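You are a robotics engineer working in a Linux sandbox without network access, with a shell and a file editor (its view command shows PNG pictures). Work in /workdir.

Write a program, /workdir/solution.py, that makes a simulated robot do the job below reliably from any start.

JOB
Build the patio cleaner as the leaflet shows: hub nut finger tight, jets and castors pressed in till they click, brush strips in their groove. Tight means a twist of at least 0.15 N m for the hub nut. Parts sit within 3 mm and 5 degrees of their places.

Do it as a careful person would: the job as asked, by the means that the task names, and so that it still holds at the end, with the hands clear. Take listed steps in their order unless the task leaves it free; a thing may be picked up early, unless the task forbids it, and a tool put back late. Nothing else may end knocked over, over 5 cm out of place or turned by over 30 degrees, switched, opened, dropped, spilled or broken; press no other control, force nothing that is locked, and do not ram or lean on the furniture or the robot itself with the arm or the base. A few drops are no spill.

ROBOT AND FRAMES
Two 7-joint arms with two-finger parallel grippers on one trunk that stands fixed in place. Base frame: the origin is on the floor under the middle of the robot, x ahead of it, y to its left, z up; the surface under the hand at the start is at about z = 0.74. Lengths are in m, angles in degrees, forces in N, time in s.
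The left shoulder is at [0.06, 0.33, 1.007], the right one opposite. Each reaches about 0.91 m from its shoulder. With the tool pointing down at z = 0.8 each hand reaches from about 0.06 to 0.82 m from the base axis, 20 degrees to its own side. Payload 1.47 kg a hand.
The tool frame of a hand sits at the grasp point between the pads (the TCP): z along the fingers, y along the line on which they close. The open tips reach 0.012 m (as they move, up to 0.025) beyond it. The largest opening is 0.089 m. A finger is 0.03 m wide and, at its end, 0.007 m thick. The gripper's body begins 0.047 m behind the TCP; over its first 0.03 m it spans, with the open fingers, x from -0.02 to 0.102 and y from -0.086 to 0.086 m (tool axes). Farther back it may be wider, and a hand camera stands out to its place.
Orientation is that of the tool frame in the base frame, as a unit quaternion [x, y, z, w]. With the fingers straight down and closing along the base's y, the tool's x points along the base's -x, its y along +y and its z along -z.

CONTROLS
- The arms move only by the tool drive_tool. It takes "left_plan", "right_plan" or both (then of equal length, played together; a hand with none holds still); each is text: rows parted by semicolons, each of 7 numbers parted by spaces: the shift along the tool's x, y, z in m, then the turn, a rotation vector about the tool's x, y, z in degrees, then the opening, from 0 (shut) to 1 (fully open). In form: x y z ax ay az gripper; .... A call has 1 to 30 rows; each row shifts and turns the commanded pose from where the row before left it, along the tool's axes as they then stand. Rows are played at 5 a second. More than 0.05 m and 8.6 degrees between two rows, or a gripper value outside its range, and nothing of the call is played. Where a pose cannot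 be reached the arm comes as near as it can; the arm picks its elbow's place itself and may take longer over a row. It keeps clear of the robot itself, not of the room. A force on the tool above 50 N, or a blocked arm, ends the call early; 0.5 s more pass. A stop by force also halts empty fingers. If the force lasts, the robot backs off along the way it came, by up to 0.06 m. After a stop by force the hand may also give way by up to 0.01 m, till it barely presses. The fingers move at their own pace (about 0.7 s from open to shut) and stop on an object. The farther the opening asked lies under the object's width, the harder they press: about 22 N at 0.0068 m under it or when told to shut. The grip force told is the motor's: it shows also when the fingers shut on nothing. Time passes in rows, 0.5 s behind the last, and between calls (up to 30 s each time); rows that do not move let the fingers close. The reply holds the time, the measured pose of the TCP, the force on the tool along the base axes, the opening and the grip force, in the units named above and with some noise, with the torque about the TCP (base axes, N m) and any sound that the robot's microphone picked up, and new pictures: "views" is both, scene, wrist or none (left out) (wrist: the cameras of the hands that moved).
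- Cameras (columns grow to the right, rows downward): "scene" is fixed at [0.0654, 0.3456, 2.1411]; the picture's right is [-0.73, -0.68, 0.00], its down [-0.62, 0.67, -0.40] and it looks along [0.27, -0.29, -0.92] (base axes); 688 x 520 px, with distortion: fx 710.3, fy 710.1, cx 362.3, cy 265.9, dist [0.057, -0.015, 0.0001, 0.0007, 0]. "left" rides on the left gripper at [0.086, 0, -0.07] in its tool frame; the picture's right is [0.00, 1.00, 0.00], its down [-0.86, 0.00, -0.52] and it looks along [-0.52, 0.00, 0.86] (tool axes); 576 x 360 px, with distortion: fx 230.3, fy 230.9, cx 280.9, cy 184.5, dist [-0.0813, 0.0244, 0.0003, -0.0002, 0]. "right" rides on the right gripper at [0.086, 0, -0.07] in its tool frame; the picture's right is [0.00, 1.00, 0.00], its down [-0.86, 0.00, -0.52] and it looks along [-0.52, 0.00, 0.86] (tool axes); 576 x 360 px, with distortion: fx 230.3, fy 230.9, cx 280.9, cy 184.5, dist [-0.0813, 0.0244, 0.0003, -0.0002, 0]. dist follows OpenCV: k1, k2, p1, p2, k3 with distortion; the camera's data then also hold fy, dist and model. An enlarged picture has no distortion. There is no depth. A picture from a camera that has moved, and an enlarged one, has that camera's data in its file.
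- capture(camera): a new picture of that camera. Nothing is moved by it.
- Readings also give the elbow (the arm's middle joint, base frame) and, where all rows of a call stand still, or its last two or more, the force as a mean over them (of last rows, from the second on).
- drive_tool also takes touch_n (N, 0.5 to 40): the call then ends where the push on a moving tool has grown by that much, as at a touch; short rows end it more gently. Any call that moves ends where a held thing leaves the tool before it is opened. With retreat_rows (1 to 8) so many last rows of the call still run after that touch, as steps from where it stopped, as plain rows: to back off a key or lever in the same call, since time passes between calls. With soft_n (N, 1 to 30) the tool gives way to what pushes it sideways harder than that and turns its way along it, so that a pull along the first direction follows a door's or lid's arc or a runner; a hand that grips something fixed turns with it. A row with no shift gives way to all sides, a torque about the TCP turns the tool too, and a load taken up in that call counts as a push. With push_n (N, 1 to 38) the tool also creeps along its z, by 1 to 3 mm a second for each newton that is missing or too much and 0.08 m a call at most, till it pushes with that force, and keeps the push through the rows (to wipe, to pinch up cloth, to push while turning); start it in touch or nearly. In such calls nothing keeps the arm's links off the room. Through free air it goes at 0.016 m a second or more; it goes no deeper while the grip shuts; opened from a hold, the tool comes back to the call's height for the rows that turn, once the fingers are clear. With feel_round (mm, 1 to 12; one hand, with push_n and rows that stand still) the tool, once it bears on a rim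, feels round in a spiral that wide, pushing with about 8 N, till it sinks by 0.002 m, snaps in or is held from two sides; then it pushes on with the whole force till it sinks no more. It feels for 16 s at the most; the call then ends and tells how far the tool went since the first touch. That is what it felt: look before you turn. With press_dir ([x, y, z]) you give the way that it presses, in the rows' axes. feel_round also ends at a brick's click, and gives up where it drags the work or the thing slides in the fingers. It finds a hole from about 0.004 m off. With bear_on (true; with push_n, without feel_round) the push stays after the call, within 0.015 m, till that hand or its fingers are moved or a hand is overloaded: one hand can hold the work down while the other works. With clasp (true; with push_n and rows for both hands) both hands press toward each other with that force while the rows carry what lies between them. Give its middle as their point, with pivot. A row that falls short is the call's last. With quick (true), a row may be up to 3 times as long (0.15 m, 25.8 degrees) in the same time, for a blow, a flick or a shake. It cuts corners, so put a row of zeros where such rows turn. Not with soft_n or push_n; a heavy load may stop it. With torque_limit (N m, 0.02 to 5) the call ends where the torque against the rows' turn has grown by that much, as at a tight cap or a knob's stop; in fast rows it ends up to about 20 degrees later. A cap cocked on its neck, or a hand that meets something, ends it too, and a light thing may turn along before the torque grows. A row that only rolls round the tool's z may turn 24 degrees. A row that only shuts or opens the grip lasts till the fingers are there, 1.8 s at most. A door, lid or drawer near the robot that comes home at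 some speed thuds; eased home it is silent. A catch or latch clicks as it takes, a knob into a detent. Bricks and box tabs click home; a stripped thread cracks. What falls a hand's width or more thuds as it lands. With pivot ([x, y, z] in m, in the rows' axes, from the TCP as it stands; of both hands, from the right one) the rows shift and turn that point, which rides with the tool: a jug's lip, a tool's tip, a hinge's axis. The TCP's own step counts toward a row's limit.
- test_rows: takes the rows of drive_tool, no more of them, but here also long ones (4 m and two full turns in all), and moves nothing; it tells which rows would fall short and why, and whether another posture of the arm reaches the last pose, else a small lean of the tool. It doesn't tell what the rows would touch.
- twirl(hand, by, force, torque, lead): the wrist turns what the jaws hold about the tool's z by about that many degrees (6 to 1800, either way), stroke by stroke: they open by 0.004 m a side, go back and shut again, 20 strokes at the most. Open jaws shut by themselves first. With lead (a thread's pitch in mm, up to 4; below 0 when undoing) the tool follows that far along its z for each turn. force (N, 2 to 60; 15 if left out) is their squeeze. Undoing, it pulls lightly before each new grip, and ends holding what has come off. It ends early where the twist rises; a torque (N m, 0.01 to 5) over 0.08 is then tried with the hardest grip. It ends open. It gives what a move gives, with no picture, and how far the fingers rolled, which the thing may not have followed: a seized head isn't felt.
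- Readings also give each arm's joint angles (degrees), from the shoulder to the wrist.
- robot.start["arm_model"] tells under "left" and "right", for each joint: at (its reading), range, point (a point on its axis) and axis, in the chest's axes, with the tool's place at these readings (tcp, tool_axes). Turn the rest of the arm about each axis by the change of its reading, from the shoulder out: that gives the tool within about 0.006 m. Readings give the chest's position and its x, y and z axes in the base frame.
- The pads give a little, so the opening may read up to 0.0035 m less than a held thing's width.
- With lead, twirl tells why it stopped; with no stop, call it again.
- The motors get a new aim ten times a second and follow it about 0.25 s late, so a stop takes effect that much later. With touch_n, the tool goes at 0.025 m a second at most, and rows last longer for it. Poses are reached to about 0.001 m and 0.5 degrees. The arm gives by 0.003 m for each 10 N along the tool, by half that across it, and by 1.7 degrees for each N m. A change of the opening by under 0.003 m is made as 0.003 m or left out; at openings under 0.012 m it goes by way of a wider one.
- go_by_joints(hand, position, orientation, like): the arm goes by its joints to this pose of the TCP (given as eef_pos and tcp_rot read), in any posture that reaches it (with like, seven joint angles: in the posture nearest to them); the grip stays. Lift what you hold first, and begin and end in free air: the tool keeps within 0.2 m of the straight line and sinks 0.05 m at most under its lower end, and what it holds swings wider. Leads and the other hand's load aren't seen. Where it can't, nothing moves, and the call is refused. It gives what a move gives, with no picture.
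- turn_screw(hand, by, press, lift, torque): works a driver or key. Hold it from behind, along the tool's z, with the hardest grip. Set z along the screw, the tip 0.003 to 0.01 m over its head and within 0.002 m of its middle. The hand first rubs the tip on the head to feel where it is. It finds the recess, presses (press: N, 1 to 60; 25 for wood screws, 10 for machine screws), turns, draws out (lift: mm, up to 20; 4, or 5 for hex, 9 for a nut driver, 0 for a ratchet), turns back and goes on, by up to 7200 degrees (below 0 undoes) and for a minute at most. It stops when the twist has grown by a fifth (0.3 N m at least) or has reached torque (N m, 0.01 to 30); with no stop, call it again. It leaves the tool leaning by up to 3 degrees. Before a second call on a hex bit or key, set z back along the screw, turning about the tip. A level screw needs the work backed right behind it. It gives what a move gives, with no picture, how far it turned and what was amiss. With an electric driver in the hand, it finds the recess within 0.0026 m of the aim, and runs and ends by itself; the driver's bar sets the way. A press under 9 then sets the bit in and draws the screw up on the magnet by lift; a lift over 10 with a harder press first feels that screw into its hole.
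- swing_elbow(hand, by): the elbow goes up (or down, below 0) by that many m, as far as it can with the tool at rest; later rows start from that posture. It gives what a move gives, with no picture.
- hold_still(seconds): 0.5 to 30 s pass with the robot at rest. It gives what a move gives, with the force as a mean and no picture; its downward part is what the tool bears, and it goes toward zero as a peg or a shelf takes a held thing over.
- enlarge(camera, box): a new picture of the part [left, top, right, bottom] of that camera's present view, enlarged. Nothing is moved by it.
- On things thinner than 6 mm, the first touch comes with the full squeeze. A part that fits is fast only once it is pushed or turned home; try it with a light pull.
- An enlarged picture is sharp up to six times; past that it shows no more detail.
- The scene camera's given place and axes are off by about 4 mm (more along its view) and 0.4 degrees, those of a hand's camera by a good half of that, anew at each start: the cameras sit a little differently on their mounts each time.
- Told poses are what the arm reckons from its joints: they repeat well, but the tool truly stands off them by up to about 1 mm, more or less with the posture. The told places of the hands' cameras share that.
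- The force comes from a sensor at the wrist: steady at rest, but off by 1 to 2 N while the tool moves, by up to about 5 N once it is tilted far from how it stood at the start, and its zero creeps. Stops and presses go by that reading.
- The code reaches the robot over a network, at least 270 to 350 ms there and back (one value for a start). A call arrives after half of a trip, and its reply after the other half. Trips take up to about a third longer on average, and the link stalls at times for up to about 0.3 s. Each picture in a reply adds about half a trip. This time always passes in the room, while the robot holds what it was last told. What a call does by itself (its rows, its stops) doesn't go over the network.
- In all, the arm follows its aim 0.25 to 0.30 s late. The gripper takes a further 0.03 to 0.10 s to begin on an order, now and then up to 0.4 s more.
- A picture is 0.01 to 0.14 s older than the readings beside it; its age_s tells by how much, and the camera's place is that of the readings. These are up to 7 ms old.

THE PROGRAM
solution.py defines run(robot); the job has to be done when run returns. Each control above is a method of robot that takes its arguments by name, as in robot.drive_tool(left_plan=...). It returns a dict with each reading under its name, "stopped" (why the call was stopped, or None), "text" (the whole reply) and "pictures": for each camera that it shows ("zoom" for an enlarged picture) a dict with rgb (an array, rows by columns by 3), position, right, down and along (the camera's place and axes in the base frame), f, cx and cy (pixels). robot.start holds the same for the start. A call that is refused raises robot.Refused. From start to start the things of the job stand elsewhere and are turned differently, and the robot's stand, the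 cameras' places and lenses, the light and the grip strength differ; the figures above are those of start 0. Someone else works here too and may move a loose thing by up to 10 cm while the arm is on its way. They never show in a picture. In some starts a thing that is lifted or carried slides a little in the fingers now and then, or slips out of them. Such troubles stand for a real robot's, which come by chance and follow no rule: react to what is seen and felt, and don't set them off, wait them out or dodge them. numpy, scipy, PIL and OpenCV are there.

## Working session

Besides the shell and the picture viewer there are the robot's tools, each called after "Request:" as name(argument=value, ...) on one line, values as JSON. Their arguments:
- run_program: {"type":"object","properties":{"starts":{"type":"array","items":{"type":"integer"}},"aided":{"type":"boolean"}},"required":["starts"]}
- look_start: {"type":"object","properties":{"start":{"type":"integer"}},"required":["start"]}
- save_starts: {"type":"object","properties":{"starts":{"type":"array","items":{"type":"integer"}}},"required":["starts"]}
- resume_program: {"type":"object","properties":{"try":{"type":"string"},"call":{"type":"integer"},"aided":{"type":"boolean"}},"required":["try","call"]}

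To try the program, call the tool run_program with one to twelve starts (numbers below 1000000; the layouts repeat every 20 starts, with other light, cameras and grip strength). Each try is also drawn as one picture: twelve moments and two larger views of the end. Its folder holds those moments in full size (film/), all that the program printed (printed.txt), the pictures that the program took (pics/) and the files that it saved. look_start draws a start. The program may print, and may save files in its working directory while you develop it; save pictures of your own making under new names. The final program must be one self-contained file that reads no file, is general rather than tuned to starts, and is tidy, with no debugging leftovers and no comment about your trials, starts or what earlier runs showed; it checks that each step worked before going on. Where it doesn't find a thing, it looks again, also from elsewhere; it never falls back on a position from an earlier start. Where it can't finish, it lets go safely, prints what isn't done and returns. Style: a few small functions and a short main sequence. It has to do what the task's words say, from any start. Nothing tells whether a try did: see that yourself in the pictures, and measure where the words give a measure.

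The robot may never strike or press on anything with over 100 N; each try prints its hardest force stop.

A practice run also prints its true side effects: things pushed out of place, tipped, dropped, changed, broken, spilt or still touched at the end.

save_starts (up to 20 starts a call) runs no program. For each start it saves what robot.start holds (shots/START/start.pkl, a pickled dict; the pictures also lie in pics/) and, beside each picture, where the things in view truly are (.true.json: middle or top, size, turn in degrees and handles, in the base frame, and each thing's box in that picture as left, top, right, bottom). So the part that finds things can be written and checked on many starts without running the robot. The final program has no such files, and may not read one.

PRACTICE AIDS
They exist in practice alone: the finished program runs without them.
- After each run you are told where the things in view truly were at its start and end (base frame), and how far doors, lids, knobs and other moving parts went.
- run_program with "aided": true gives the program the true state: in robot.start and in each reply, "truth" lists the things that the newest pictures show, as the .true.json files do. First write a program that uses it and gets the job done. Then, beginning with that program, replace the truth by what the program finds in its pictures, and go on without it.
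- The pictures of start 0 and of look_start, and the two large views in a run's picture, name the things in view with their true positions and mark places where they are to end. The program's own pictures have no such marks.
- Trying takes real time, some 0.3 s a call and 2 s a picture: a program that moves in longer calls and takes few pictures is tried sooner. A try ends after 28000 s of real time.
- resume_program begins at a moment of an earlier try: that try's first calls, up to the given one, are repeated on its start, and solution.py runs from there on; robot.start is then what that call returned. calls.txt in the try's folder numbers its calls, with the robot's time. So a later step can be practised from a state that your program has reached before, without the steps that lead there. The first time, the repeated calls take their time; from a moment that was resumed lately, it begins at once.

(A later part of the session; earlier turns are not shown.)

```bash
cd /workdir; ls; ls dev runs; cat dev/lib1.py; cat dev/e5.py
```

```text
__pycache__
dev
pics
runs
shots
solution.py
start0
dev:
e1.py
e2.py
e3.py
e4.py
e5.py
geo.py
last.sh
lib0.py
lib1.py
m1.py
m2.py
m3.py
mk.sh
mont.py
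truth.py
x2.npy

runs:
002_start2
003_start7
004_start2
005_start7
006_start1
006_start21
007_start0
007_start1
007_start2
007_start3
007_start4
007_start5
007_start6
007_start7
007_start8
007_start9
import numpy as np, cv2, pickle
from PIL import Image
from scipy.spatial.transform import Rotation as Rot
np.set_printoptions(precision=4, suppress=True, linewidth=220)
UP = np.array([0, 0, 1.0])
wrap = lambda a: (a + 180) % 360 - 180
azim = lambda v: np.degrees(np.arctan2(v[1], v[0]))
Rz = lambda a: Rot.from_euler('z', a, degrees=True).as_matrix()
CAM_R = np.array([[0, 1, 0], [-0.856, 0, -0.517], [-0.517, 0, 0.856]]).T
CAM_P = np.array([0.0855, 0, -0.0695])

def down_R(yaw, tilt=0.0):
    return Rz(yaw) @ np.diag([1.0, -1, -1]) @ Rot.from_euler('y', -tilt, degrees=True).as_matrix()
def tip(w): return np.sqrt(0.055 ** 2 - (w / 2 - 0.009) ** 2) - 0.030

class Hand:
    def __init__(s, robot, side):
        s.r, s.side = robot, side
        s.sign = 1 if side == 'left' else -1
        s.shoulder = np.array([0.06, 0.33 * s.sign, 1.007])
        s.take(robot.start); s.open = s.w / 0.089
        s.cp, s.cR = s.p, s.R
        if s.g > 5: s.open = 0
        ref = azim(s.p - s.shoulder) + s.sign * s.q[6]
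        s.yaw = ref + wrap(azim(s.R[:, 1]) + 90 - ref)
    def take(s, r):
        s.last = r
        s.p = np.array(r[s.side + '_eef_pos']); s.R = Rot.from_quat(r[s.side + '_tcp_rot']).as_matrix()
        s.w = r[s.side + '_grip_width']; s.F = np.array(r[s.side + '_ft_force']); s.T = np.array(r[s.side + '_torque'])
        s.q = np.array(r[s.side + '_joint angles']); s.g = r[s.side + '_gripper_force']
        return r
    def sync(s):
        s.cp, s.cR = s.p, s.R
        s.yaw += wrap(azim(s.R[:, 1]) + 90 - s.yaw)
    def show(s, tag=''):
        extra = [l for l in s.last['text'].split('\n') if not l.startswith(('chest', 't:')) and l.split(':')[0].split('_', 1)[-1] not in ('eef_pos', 'tcp_rot', 'ft_force', 'torque', 'grip_width', 'gripper_force', 'joint angles', 'elbow') and 'joints allow' not in l]
        print(tag, 't', s.last['t'], 'p', s.p, 'err', np.round((s.p - s.cp) * 1000, 1), 'yaw %.1f' % s.yaw, 'w', s.w, 'g', s.g, 'F', s.F, 'T', s.T, 'q', s.q.round().astype(int), [e[:110] for e in extra] or '')
    def rows(s, p, R, step=0.04, ang=8.0):
        p = np.array(p, float)
        ref = azim(p - s.shoulder)
        y0 = s.yaw; y1 = ref + wrap(azim(R[:, 1]) + 90 - ref)
        if abs(wrap(y1 - y0)) < 15: y1 = y0 + wrap(y1 - y0)
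        A = Rz(-y0) @ s.cR; rv = Rot.from_matrix(A.T @ Rz(-y1) @ R).as_rotvec()
        n = int(max(1, np.ceil(np.linalg.norm(p - s.cp) / step), np.ceil((np.hypot(np.degrees(np.linalg.norm(rv)), y1 - y0)) / ang)))
        Rs = [Rz(y0 + (y1 - y0) * i / n) @ A @ Rot.from_rotvec(rv * i / n).as_matrix() for i in range(n + 1)]
        return [[*(a.T @ (p - s.cp) / n), *Rot.from_matrix(a.T @ b).as_rotvec(degrees=True), s.open] for a, b in zip(Rs, Rs[1:])]
    def drive(s, rows, **kw):
        for i in range(0, len(rows), 30):
            txt = '; '.join(' '.join('%.5f' % v for v in r) for r in rows[i:i + 30])
            s.take(s.r.drive_tool(**{s.side + '_plan': txt}, **kw))
            for r in rows[i:i + 30]:
                s.cp = s.cp + s.cR @ r[:3]; s.cR = s.cR @ Rot.from_rotvec(r[3:6], degrees=True).as_matrix()
                s.yaw += wrap(azim(s.cR[:, 1]) + 90 - s.yaw)
            if s.last['stopped'] or 'push_n' in kw or np.linalg.norm(s.p - s.cp) > 0.004:
                s.sync(); break
        return s.last
    def go(s, p, R=None, step=0.04, ang=8.0, **kw):
        return s.drive(s.rows(p, s.cR if R is None else R, step, ang), **kw)
    def by(s, d, **kw): return s.go(s.cp + d, **kw)
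    def grip(s, width, n=1):
        s.open = float(np.clip(width / 0.089, 0, 1))
        return s.drive([[0] * 6 + [s.open]] * n)
    def still(s, n=3, **kw):
        return s.drive([[0] * 6 + [s.open]] * n, **kw)
    def call(s, name, **kw):
        s.take(getattr(s.r, name)(hand=s.side, **kw)); s.sync(); return s.last
    def over(s, p, R, z=0.9):
        s.go([*s.cp[:2], max(z, s.cp[2])]); s.go([*p[:2], z], R)

def project(c, P):
    d = np.atleast_2d(P) - c['position']
    z = d @ c['along']; x = d @ c['right'] / z; y = d @ c['down'] / z
    if 'dist' in c:
        k1, k2, p1, p2, k3 = c['dist']; r2 = x * x + y * y; g = 1 + k1 * r2 + k2 * r2 * r2
        x, y = x * g + 2 * p1 * x * y + p2 * (r2 + 2 * x * x), y * g + p1 * (r2 + 2 * y * y) + 2 * p2 * x * y
    return np.stack([c['f'] * x + c['cx'], c.get('fy', c['f']) * y + c['cy']], -1)

CAMS = {}
def cam_of(robot, name):
    if name not in CAMS:
        CAMS[name] = robot.start['pictures'].get(name) if name in robot.start['pictures'] else robot.capture(camera=name)['pictures'][name]
    return CAMS[name]
def cam_now(robot, hand):
    c = dict(cam_of(robot, hand.side))
    c['position'] = hand.p + hand.R @ CAM_P
    c['right'], c['down'], c['along'] = (hand.R @ CAM_R).T
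    return c
def save(name, pic, hand=None):
    Image.fromarray(pic['rgb']).save(name + '.png')
    d = dict(pic)
    if hand: d['tp'], d['tR'], d['w'] = hand.p, hand.R, hand.w
    pickle.dump(d, open(name + '.pkl', 'wb'))
NP = [0]
def zoom(robot, hand, P, k, name, tell=''):
    c = cam_of(robot, 'scene') if hand == 'scene' else cam_now(robot, hand)
    H, W = c['rgb'].shape[:2]
    u, v = project(c, P)[0]; w, h = W / k / 2, H / k / 2
    u = np.clip(u, w, W - w); v = np.clip(v, h, H - h)
    r = robot.enlarge(camera='scene' if hand == 'scene' else hand.side, box=[int(u - w), int(v - h), int(u + w), int(v + h)])
    NP[0] += 1
    r['pictures']['zoom']['truth'] = r.get('truth')
    save('p%02d_%s' % (NP[0], name), r['pictures']['zoom'], None if hand == 'scene' else hand)
    for t in r.get('truth', []):
        if tell and tell in t['name'] and np.linalg.norm(np.array(t['centre']) - P) < 0.08: print('   TRUE', name, t['name'], t['centre'], t['yaw'], t['tilt'], t['foot_top_z'])
    return r
def true(robot, name): return [t for t in robot.start['truth'] if name in t['name']]

def reach(H, p, R):
    z = R[:, 2]; d = p - H.shoulder; u = d - z * (d @ z); u /= np.linalg.norm(u)
    return np.linalg.norm(d - 0.2468 * z - 0.076 * u)
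def view(H, P, dist, yaw, tilt, off=0.0):
    """pose with P on the camera ray that is off degrees above the optical axis"""
    R = down_R(yaw, tilt)
    ray = R @ CAM_R @ [0, -np.sin(np.radians(off)), np.cos(np.radians(off))]
    return np.array(P) - dist * ray - R @ CAM_P, R
def shot(robot, H, box, name):
    r = robot.enlarge(camera=H.side, box=box) if box else robot.capture(camera=H.side)
    p = r['pictures']['zoom' if box else H.side]; p['truth'] = r.get('truth'); NP[0] += 1
    save('p%02d_%s' % (NP[0], name), p, H); return r

def run(robot):
    L, H = Hand(robot, 'left'), Hand(robot, 'right')
    T = {}
    def note(r):
        for t in r.get('truth') or []:
            if 'cleaner' in t['name']: T[t['name']] = t
        return r
    def go(A, p, R):
        A.go(p, R)
        if np.linalg.norm(A.p - p) > 0.005: A.show('SHORT %.3f' % reach(A, p, R))
    PL, PR = np.array([0.25, 0.55, 1.0]), np.array([0.25, -0.55, 1.0])
    L.go(PL, down_R(50)); L.call('swing_elbow', by=0.3)
    H.call('swing_elbow', by=0.3)
    go(H, *view(H, [0.5, -0.02, 0.75], 0.48, 0, -18, 13)); H.call('swing_elbow', by=0.3)
    note(shot(robot, H, None, 'wide'))
    D = np.array(T['cleaner deck']['centre']); D[2] = 0.75
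    things = []
    def tiles(A, ys):
        for i, y in enumerate(ys):
            for x in (-0.09, 0.14)[::1 - 2 * (i % 2)]:
                go(A, *view(A, D + [x, y, 0], 0.33, 0, -18, 13))
                r = shot(robot, A, [137, 35, 425, 215], 'tile')
                for t in r['truth']:
                    if 'cleaner' not in t['name'] and not any(t['centre'] == o['centre'] for o in things): things.append(t)
    def calib(A):
        az = azim(D - A.shoulder)
        for dy, tilt in ((-100, 0), (0, -25), (100, 0)):
            go(A, *view(A, D + [0, 0, 0.04], 0.26, az + dy, tilt, 13))
            shot(robot, A, [109, 15, 453, 230], 'cal_' + A.side)
    def hover(A, P, name, yaw=None, k=4):
        az = azim(P - A.shoulder) if yaw is None else yaw
        for tilt in (0, -15, -30, -40):
            R = down_R(az, tilt); p = P - R[:, 2] * 0.02 + [0, 0, 0.065]
            if reach(A, p, R) < 0.62: break
        A.go([*A.cp[:2], max(A.cp[2], 0.86)]); A.go([*p[:2], 0.86], R); go(A, p, R)
        r = zoom(robot, A, P, k, name)
        c = [t for t in r['truth'] if name in t['name']]
        return min(c, key=lambda t: np.linalg.norm(t['centre'] - P)) if c else None
    def carry(A, t, name, dia):
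        P = np.array(t['centre']); yaw = None
        if name == 'strip':
            P[:2] += 0.0121 * np.array([np.cos(np.radians(t['yaw'] + 90)), np.sin(np.radians(t['yaw'] + 90))])
        if name in ('strip', 'bar'):
            az = azim(P - A.shoulder); yaw = az + (t['yaw'] - az + 90) % 180 - 90
        t2 = hover(A, np.array(t['centre']), name, yaw, 4 if yaw is None else 1.5)
        if t2 is None or np.linalg.norm(np.subtract(t2['centre'], t['centre'])) > 0.003: print('MOVED', name, t['centre'], t2 and t2['centre']); return
        if t['tilt'] > 3 or abs(A.cR[2, 2]) < 0.99: return
        z = t['foot_top_z'][0] + 0.027 + (0.011 if name == 'strip' else 0)
        A.grip(dia + 0.016); A.go([*P[:2], z + 0.03]); A.go([*P[:2], z], touch_n=6)
        if A.last['stopped']: print('BUMP', name); A.by([0, 0, 0.07]); return
        A.grip(0); p0, R0 = A.cp, A.cR
        rel0 = A.R.T @ (np.array(t['centre']) - A.p); out = []
        for i, q in enumerate([[*P[:2], 0.86], [*D[:2], 0.87], [*P[:2], 0.86]]):
            A.go(q)
            r = zoom(robot, A, A.p - [0, 0, 0.025], 3 if yaw is None else 1.3, name + '_held')
            c = [u for u in r['truth'] if name in u['name']]
            if not c: out.append('unseen w %.4f' % A.w); continue
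            u = min(c, key=lambda t: np.linalg.norm(t['centre'] - A.p))
            out.append('%s y%d t%d w%.1f' % (np.round((A.R.T @ (np.array(u['centre']) - A.p) - rel0) * 1000).astype(int), u['yaw'] - t['yaw'], u['tilt'], A.w * 1000))
        print('carry', name, ' | '.join(out))
        A.go(p0 + [0, 0, 0.012]); A.go(p0, touch_n=4); A.grip(dia + 0.016); A.by([0, 0, 0.07])
    calib(H); tiles(H, (0, -0.28))
    for t in things:
        if t['name'].split()[-1] in ('castor', 'jet'): hover(H, np.array(t['centre']), t['name'].split()[-1])
    for name, dia in (('bearing', 0.032), ('sleeve', 0.022), ('nut', 0.028), ('bar', 0.029)):
        for t in things:
            if name in t['name']: carry(H, t, name, dia)
    H.by([0, 0, 0.1]); H.go(PR, down_R(-50))
    things.clear()
    L.go([0.4, 0.3, 1.0], down_R(0)); calib(L); tiles(L, (0.28,))
    for t in things:
        if 'strip' in t['name']: carry(L, t, 'strip', 0.008)
    print('end', L.q, H.q)
```

```bash
cd /workdir; cat dev/geo.py; cat dev/truth.py; cat dev/mont.py; cat dev/last.sh; cat dev/mk.sh; ls runs/007_start0 | head -100
```

```text
import numpy as np, cv2, pickle, glob
from scipy.spatial.transform import Rotation as Rot
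from scipy.optimize import least_squares
from scipy.ndimage import map_coordinates
import sys; sys.path.insert(0,'/workdir/dev')
from lib0 import project
def load(f): return pickle.load(open(f,'rb'))
def adj(c,x):
    """x: shift in camera axes (mm), turn (deg)"""
    A=np.array([c['right'],c['down'],c['along']]).T
    U,_,V=np.linalg.svd(A); A=U@V
    B=A@Rot.from_rotvec(np.radians(x[3:6])).as_matrix()
    d=dict(c); d['position']=c['position']+A@x[:3]/1000; d['right'],d['down'],d['along']=B.T
    return d
def ray(c,u,v):
    d=c['along']+c['right']*(u-c['cx'])/c['f']+c['down']*(v-c['cy'])/c['f']; return d/np.linalg.norm(d)
def onplane(c,u,v,z):
    d=ray(c,u,v); return c['position']+d*(z-c['position'][2])/d[2]
def tri(obs):
    A=np.zeros((3,3));b=np.zeros(3)
    for c,u,v in obs:
        d=ray(c,u,v);M=np.eye(3)-np.outer(d,d);A+=M;b+=M@c['position']
    return np.linalg.solve(A,b)
def circ(c,r,n=90,a0=0,a1=360):
    t=np.radians(np.linspace(a0,a1,n,endpoint=False)); e=np.stack([np.cos(t),np.sin(t),0*t],-1)
    return np.array(c)+r*e,e
def grad(c,s=1.0):
    g=np.log(cv2.GaussianBlur(c['rgb'].astype(np.float32),(0,0),s)+12)
    return cv2.Sobel(g,-1,1,0)/8,cv2.Sobel(g,-1,0,1)/8
def edge(c,G,P,T,S):
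    uv=project(c,P); t=project(c,P+T*1e-4)-uv; t/=np.linalg.norm(t,axis=1,keepdims=True); n=np.stack([t[:,1],-t[:,0]],-1)
    s=np.arange(-S,S+.01,.25); q=(uv[:,None]+n[:,None]*s[None,:,None]).astype(np.float32)
    gx=cv2.remap(G[0],q[...,0],q[...,1],1); gy=cv2.remap(G[1],q[...,0],q[...,1],1)
    m=np.linalg.norm(gx*n[:,None,0,None]+gy*n[:,None,1,None],axis=-1)
    k=m.argmax(1); ok=(k>0)&(k<len(s)-1)&(m.max(1)>0.015)
    return uv+n*s[k][:,None],n,ok,m.max(1)
import json,pickle
import numpy as np
def truth(s):
    th={}
    for c in ['scene','left','right']:
        d=json.load(open(f'/workdir/shots/{s}/pics/000_{c}.true.json'))
        for t in d['things']:
            th[(t['name'],tuple(t['centre']))]=t
    return list(th.values())
def start(s):
    return pickle.load(open(f'/workdir/shots/{s}/start.pkl','rb'))
import sys,glob
from PIL import Image, ImageDraw
def mont(files,out,cols=3,scale=1.0):
    ims=[Image.open(f).convert('RGB') for f in files]
    w=int(max(i.width for i in ims)*scale); h=int(max(i.height for i in ims)*scale)
    rows=(len(ims)+cols-1)//cols
    M=Image.new('RGB',(w*cols,h*rows))
    for k,(i,f) in enumerate(zip(ims,files)):
        i=i.resize((int(i.width*scale),int(i.height*scale)),Image.LANCZOS)
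        ImageDraw.Draw(i).text((3,3),f.split('/')[-1][:-4],fill=(255,255,0))
        M.paste(i,((k%cols)*w,(k//cols)*h))
    M.save(out)
if __name__=='__main__':
    mont(sys.argv[4:],sys.argv[1],int(sys.argv[2]),float(sys.argv[3]))
#!/bin/bash
cd /workdir; date; d=$(ls -d runs/* | tail -1); echo $d; cut -c1-${1:-520} $d/printed.txt; ls $d/p[0-9]*.png >/dev/null 2>&1 && python3 dev/mont.py pics/a.png ${2:-4} ${3:-0.85} $d/p[0-9]*.png
#!/bin/bash
# usage: mk.sh lib exp  -> solution.py
cat "$@" > /workdir/solution.py; python3 -m py_compile /workdir/solution.py
calls.txt
film
film.png
p01_wide.pkl
p01_wide.png
p02_cal_right.pkl
p02_cal_right.png
p03_cal_right.pkl
p03_cal_right.png
p04_cal_right.pkl
p04_cal_right.png
p05_tile.pkl
p05_tile.png
p06_tile.pkl
p06_tile.png
p07_tile.pkl
p07_tile.png
p08_tile.pkl
p08_tile.png
p09_jet.pkl
p09_jet.png
p10_jet.pkl
p10_jet.png
p11_castor.pkl
p11_castor.png
p12_castor.pkl
p12_castor.png
p13_castor.pkl
p13_castor.png
p14_castor.pkl
p14_castor.png
p15_bearing.pkl
p15_bearing.png
p16_bearing_held.pkl
p16_bearing_held.png
p17_bearing_held.pkl
p17_bearing_held.png
p18_bearing_held.pkl
p18_bearing_held.png
p19_sleeve.pkl
p19_sleeve.png
p20_nut.pkl
p20_nut.png
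p21_nut_held.pkl
p21_nut_held.png
p22_nut_held.pkl
p22_nut_held.png
p23_nut_held.pkl
p23_nut_held.png
p24_bar.pkl
p24_bar.png
p25_bar_held.pkl
p25_bar_held.png
p26_bar_held.pkl
p26_bar_held.png
p27_bar_held.pkl
p27_bar_held.png
p28_cal_left.pkl
p28_cal_left.png
p29_cal_left.pkl
p29_cal_left.png
p30_cal_left.pkl
p30_cal_left.png
p31_tile.pkl
p31_tile.png
p32_tile.pkl
p32_tile.png
p33_strip.pkl
p33_strip.png
p34_strip_held.pkl
p34_strip_held.png
p35_strip_held.pkl
p35_strip_held.png
p36_strip_held.pkl
p36_strip_held.png
p37_strip.pkl
p37_strip.png
p38_strip_held.pkl
p38_strip_held.png
p39_strip_held.pkl
p39_strip_held.png
p40_strip_held.pkl
p40_strip_held.png
p41_strip.pkl
p41_strip.png
p42_strip_held.pkl
p42_strip_held.png
p43_strip_held.pkl
p43_strip_held.png
p44_strip_held.pkl
p44_strip_held.png
p45_strip.pkl
p45_strip.png
p46_strip_held.pkl
p46_strip_held.png
p47_strip_held.pkl
p47_strip_held.png
p48_strip_held.pkl
p48_strip_held.png
pics
```

```bash
cd /workdir; python3 dev/mont.py pics/a.png 3 1.0 runs/007_start0/p0[1-8]*.png runs/007_start0/p31*.png; python3 dev/mont.py pics/b.png 4 0.8 runs/007_start0/p09*.png runs/007_start0/p1*.png runs/007_start0/p2[0145]*.png
```

```text
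(no output)
```

View /workdir/pics/a.png

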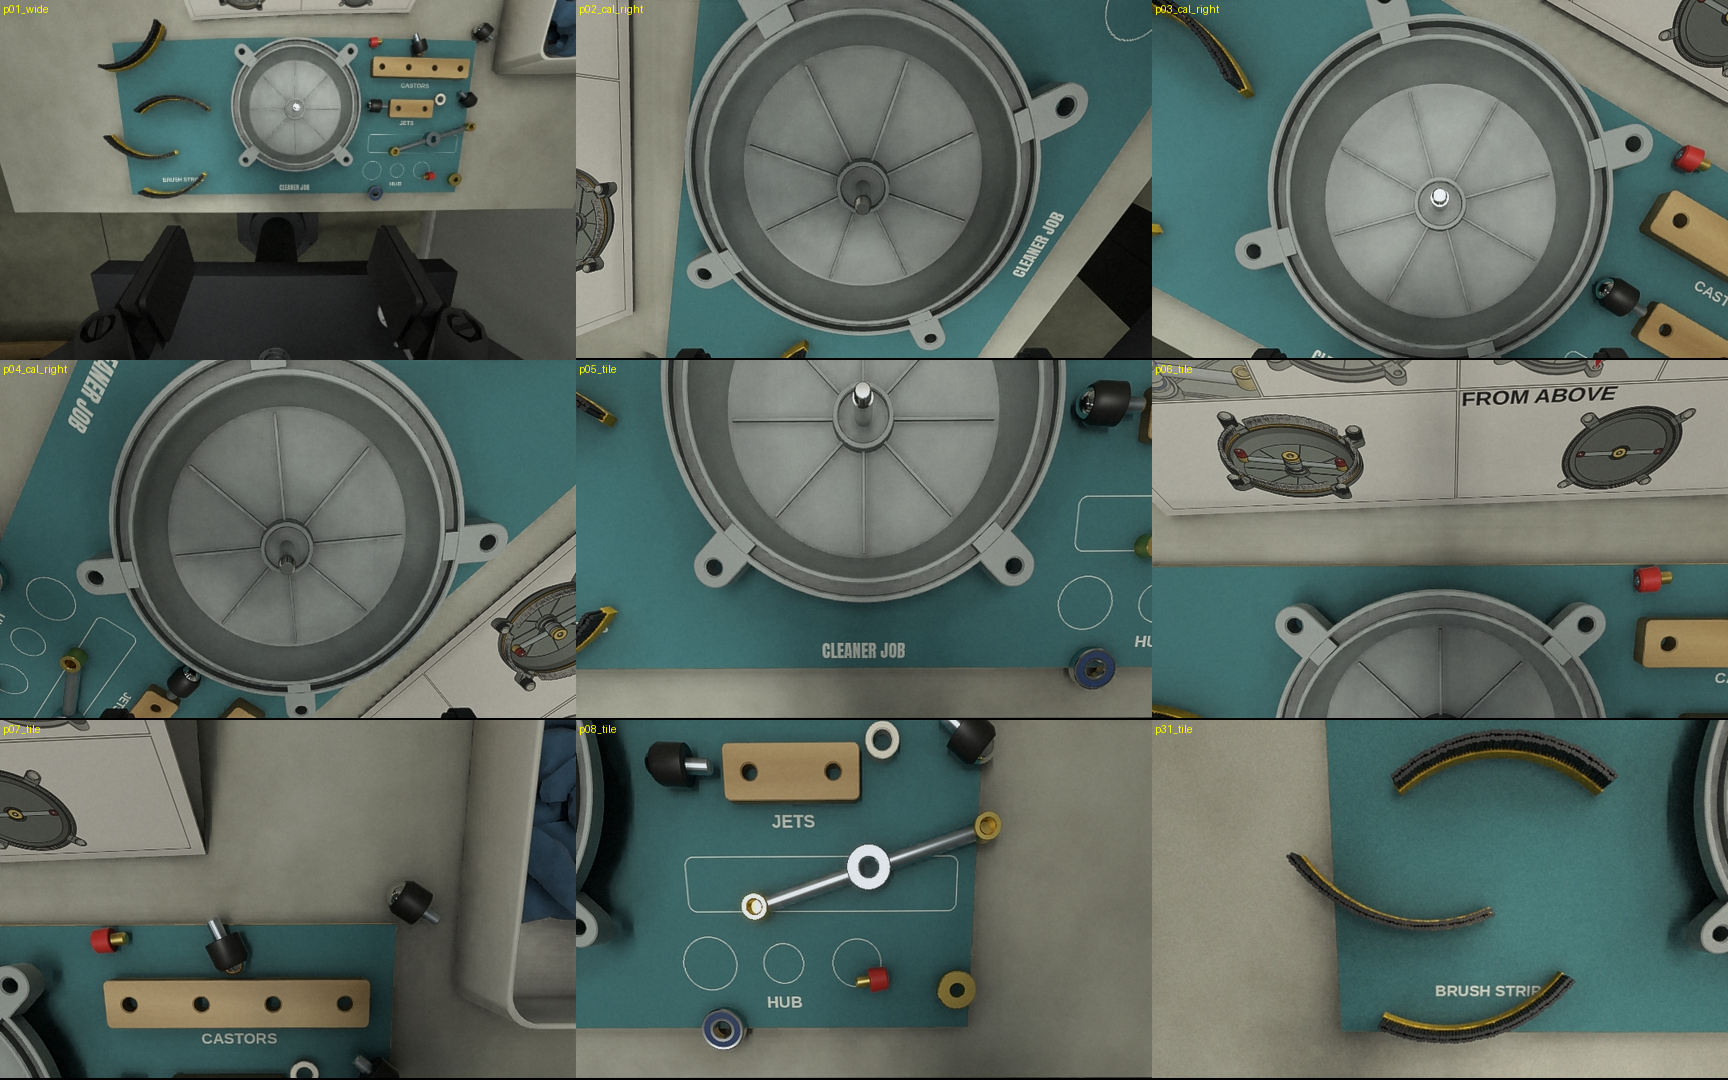

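View /workdir/pics/b.png

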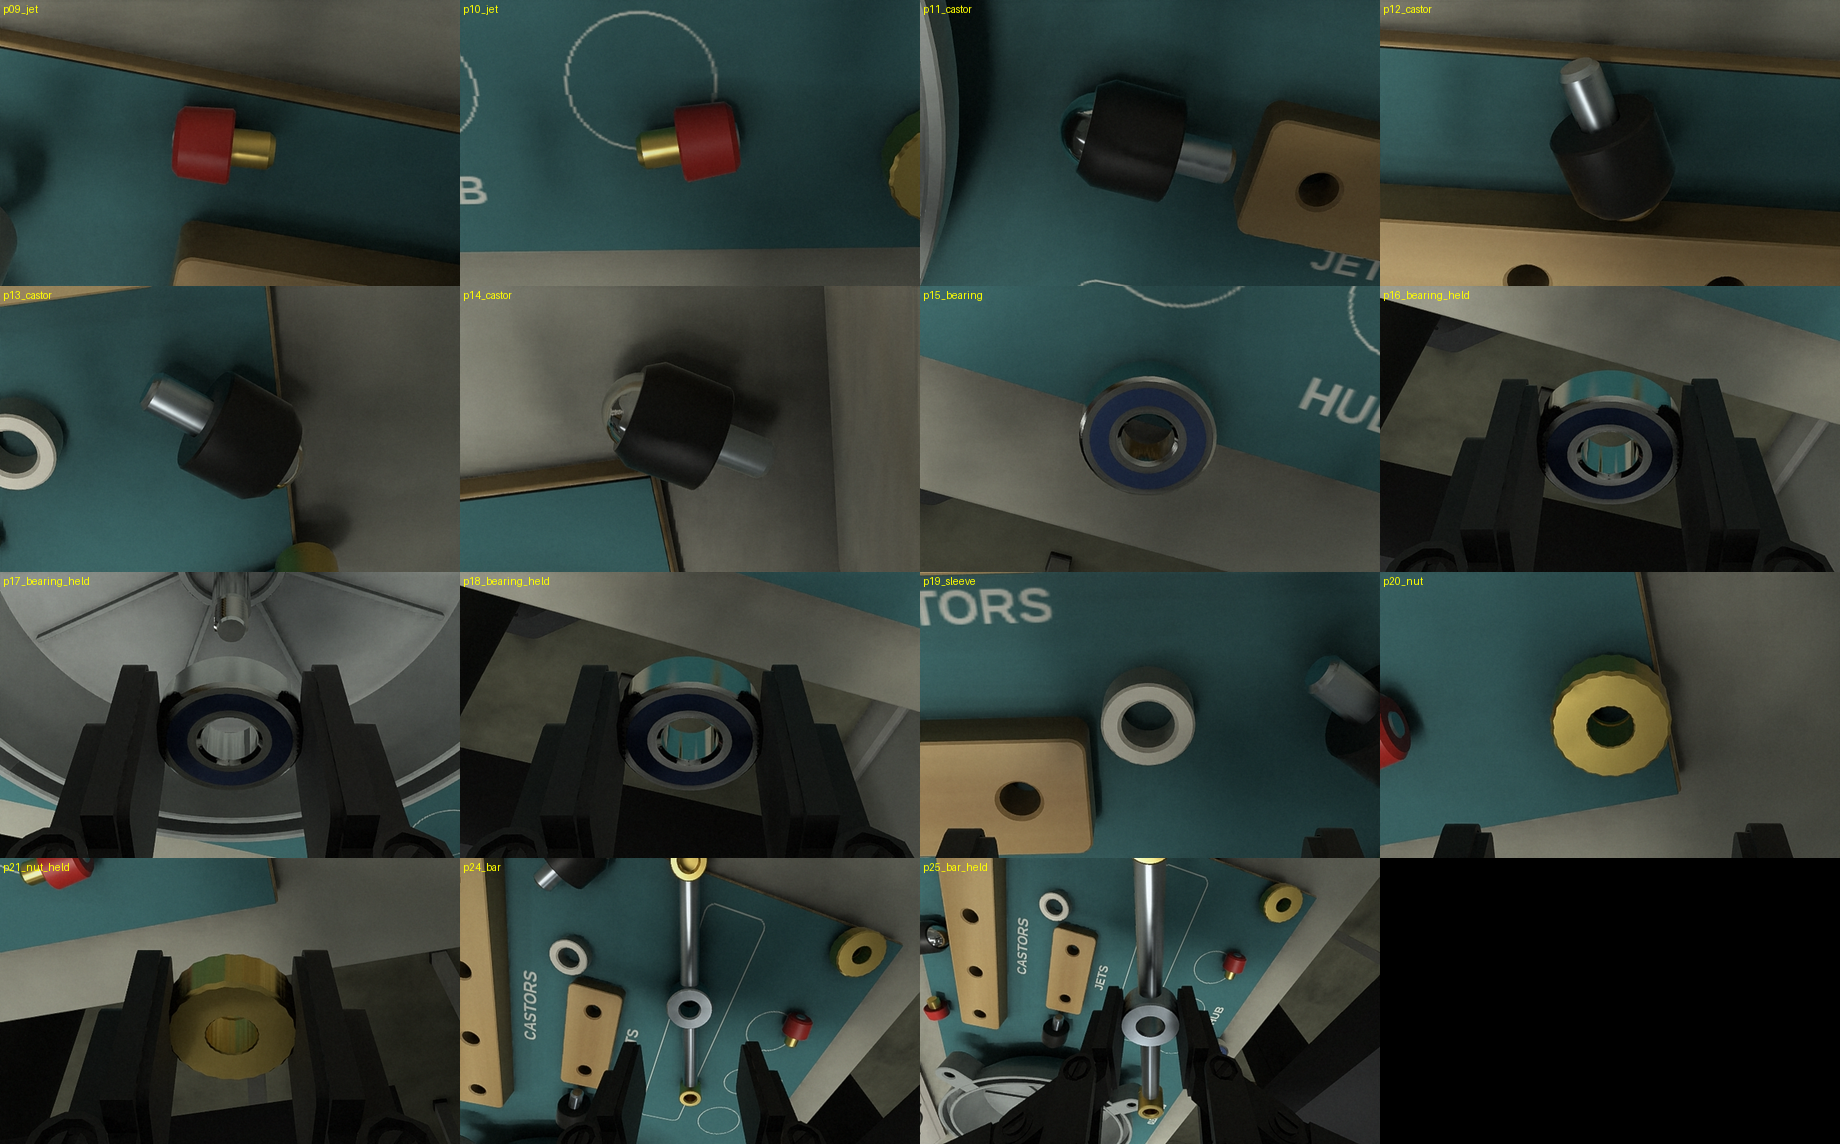

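```bash
cd /workdir; python3 dev/mont.py pics/a.png 3 1.0 runs/007_start[1-9]/p01*.png; python3 dev/mont.py pics/b.png 6 0.55 runs/007_start[1-9]/p*_castor.png
```

```text
(no output)
```

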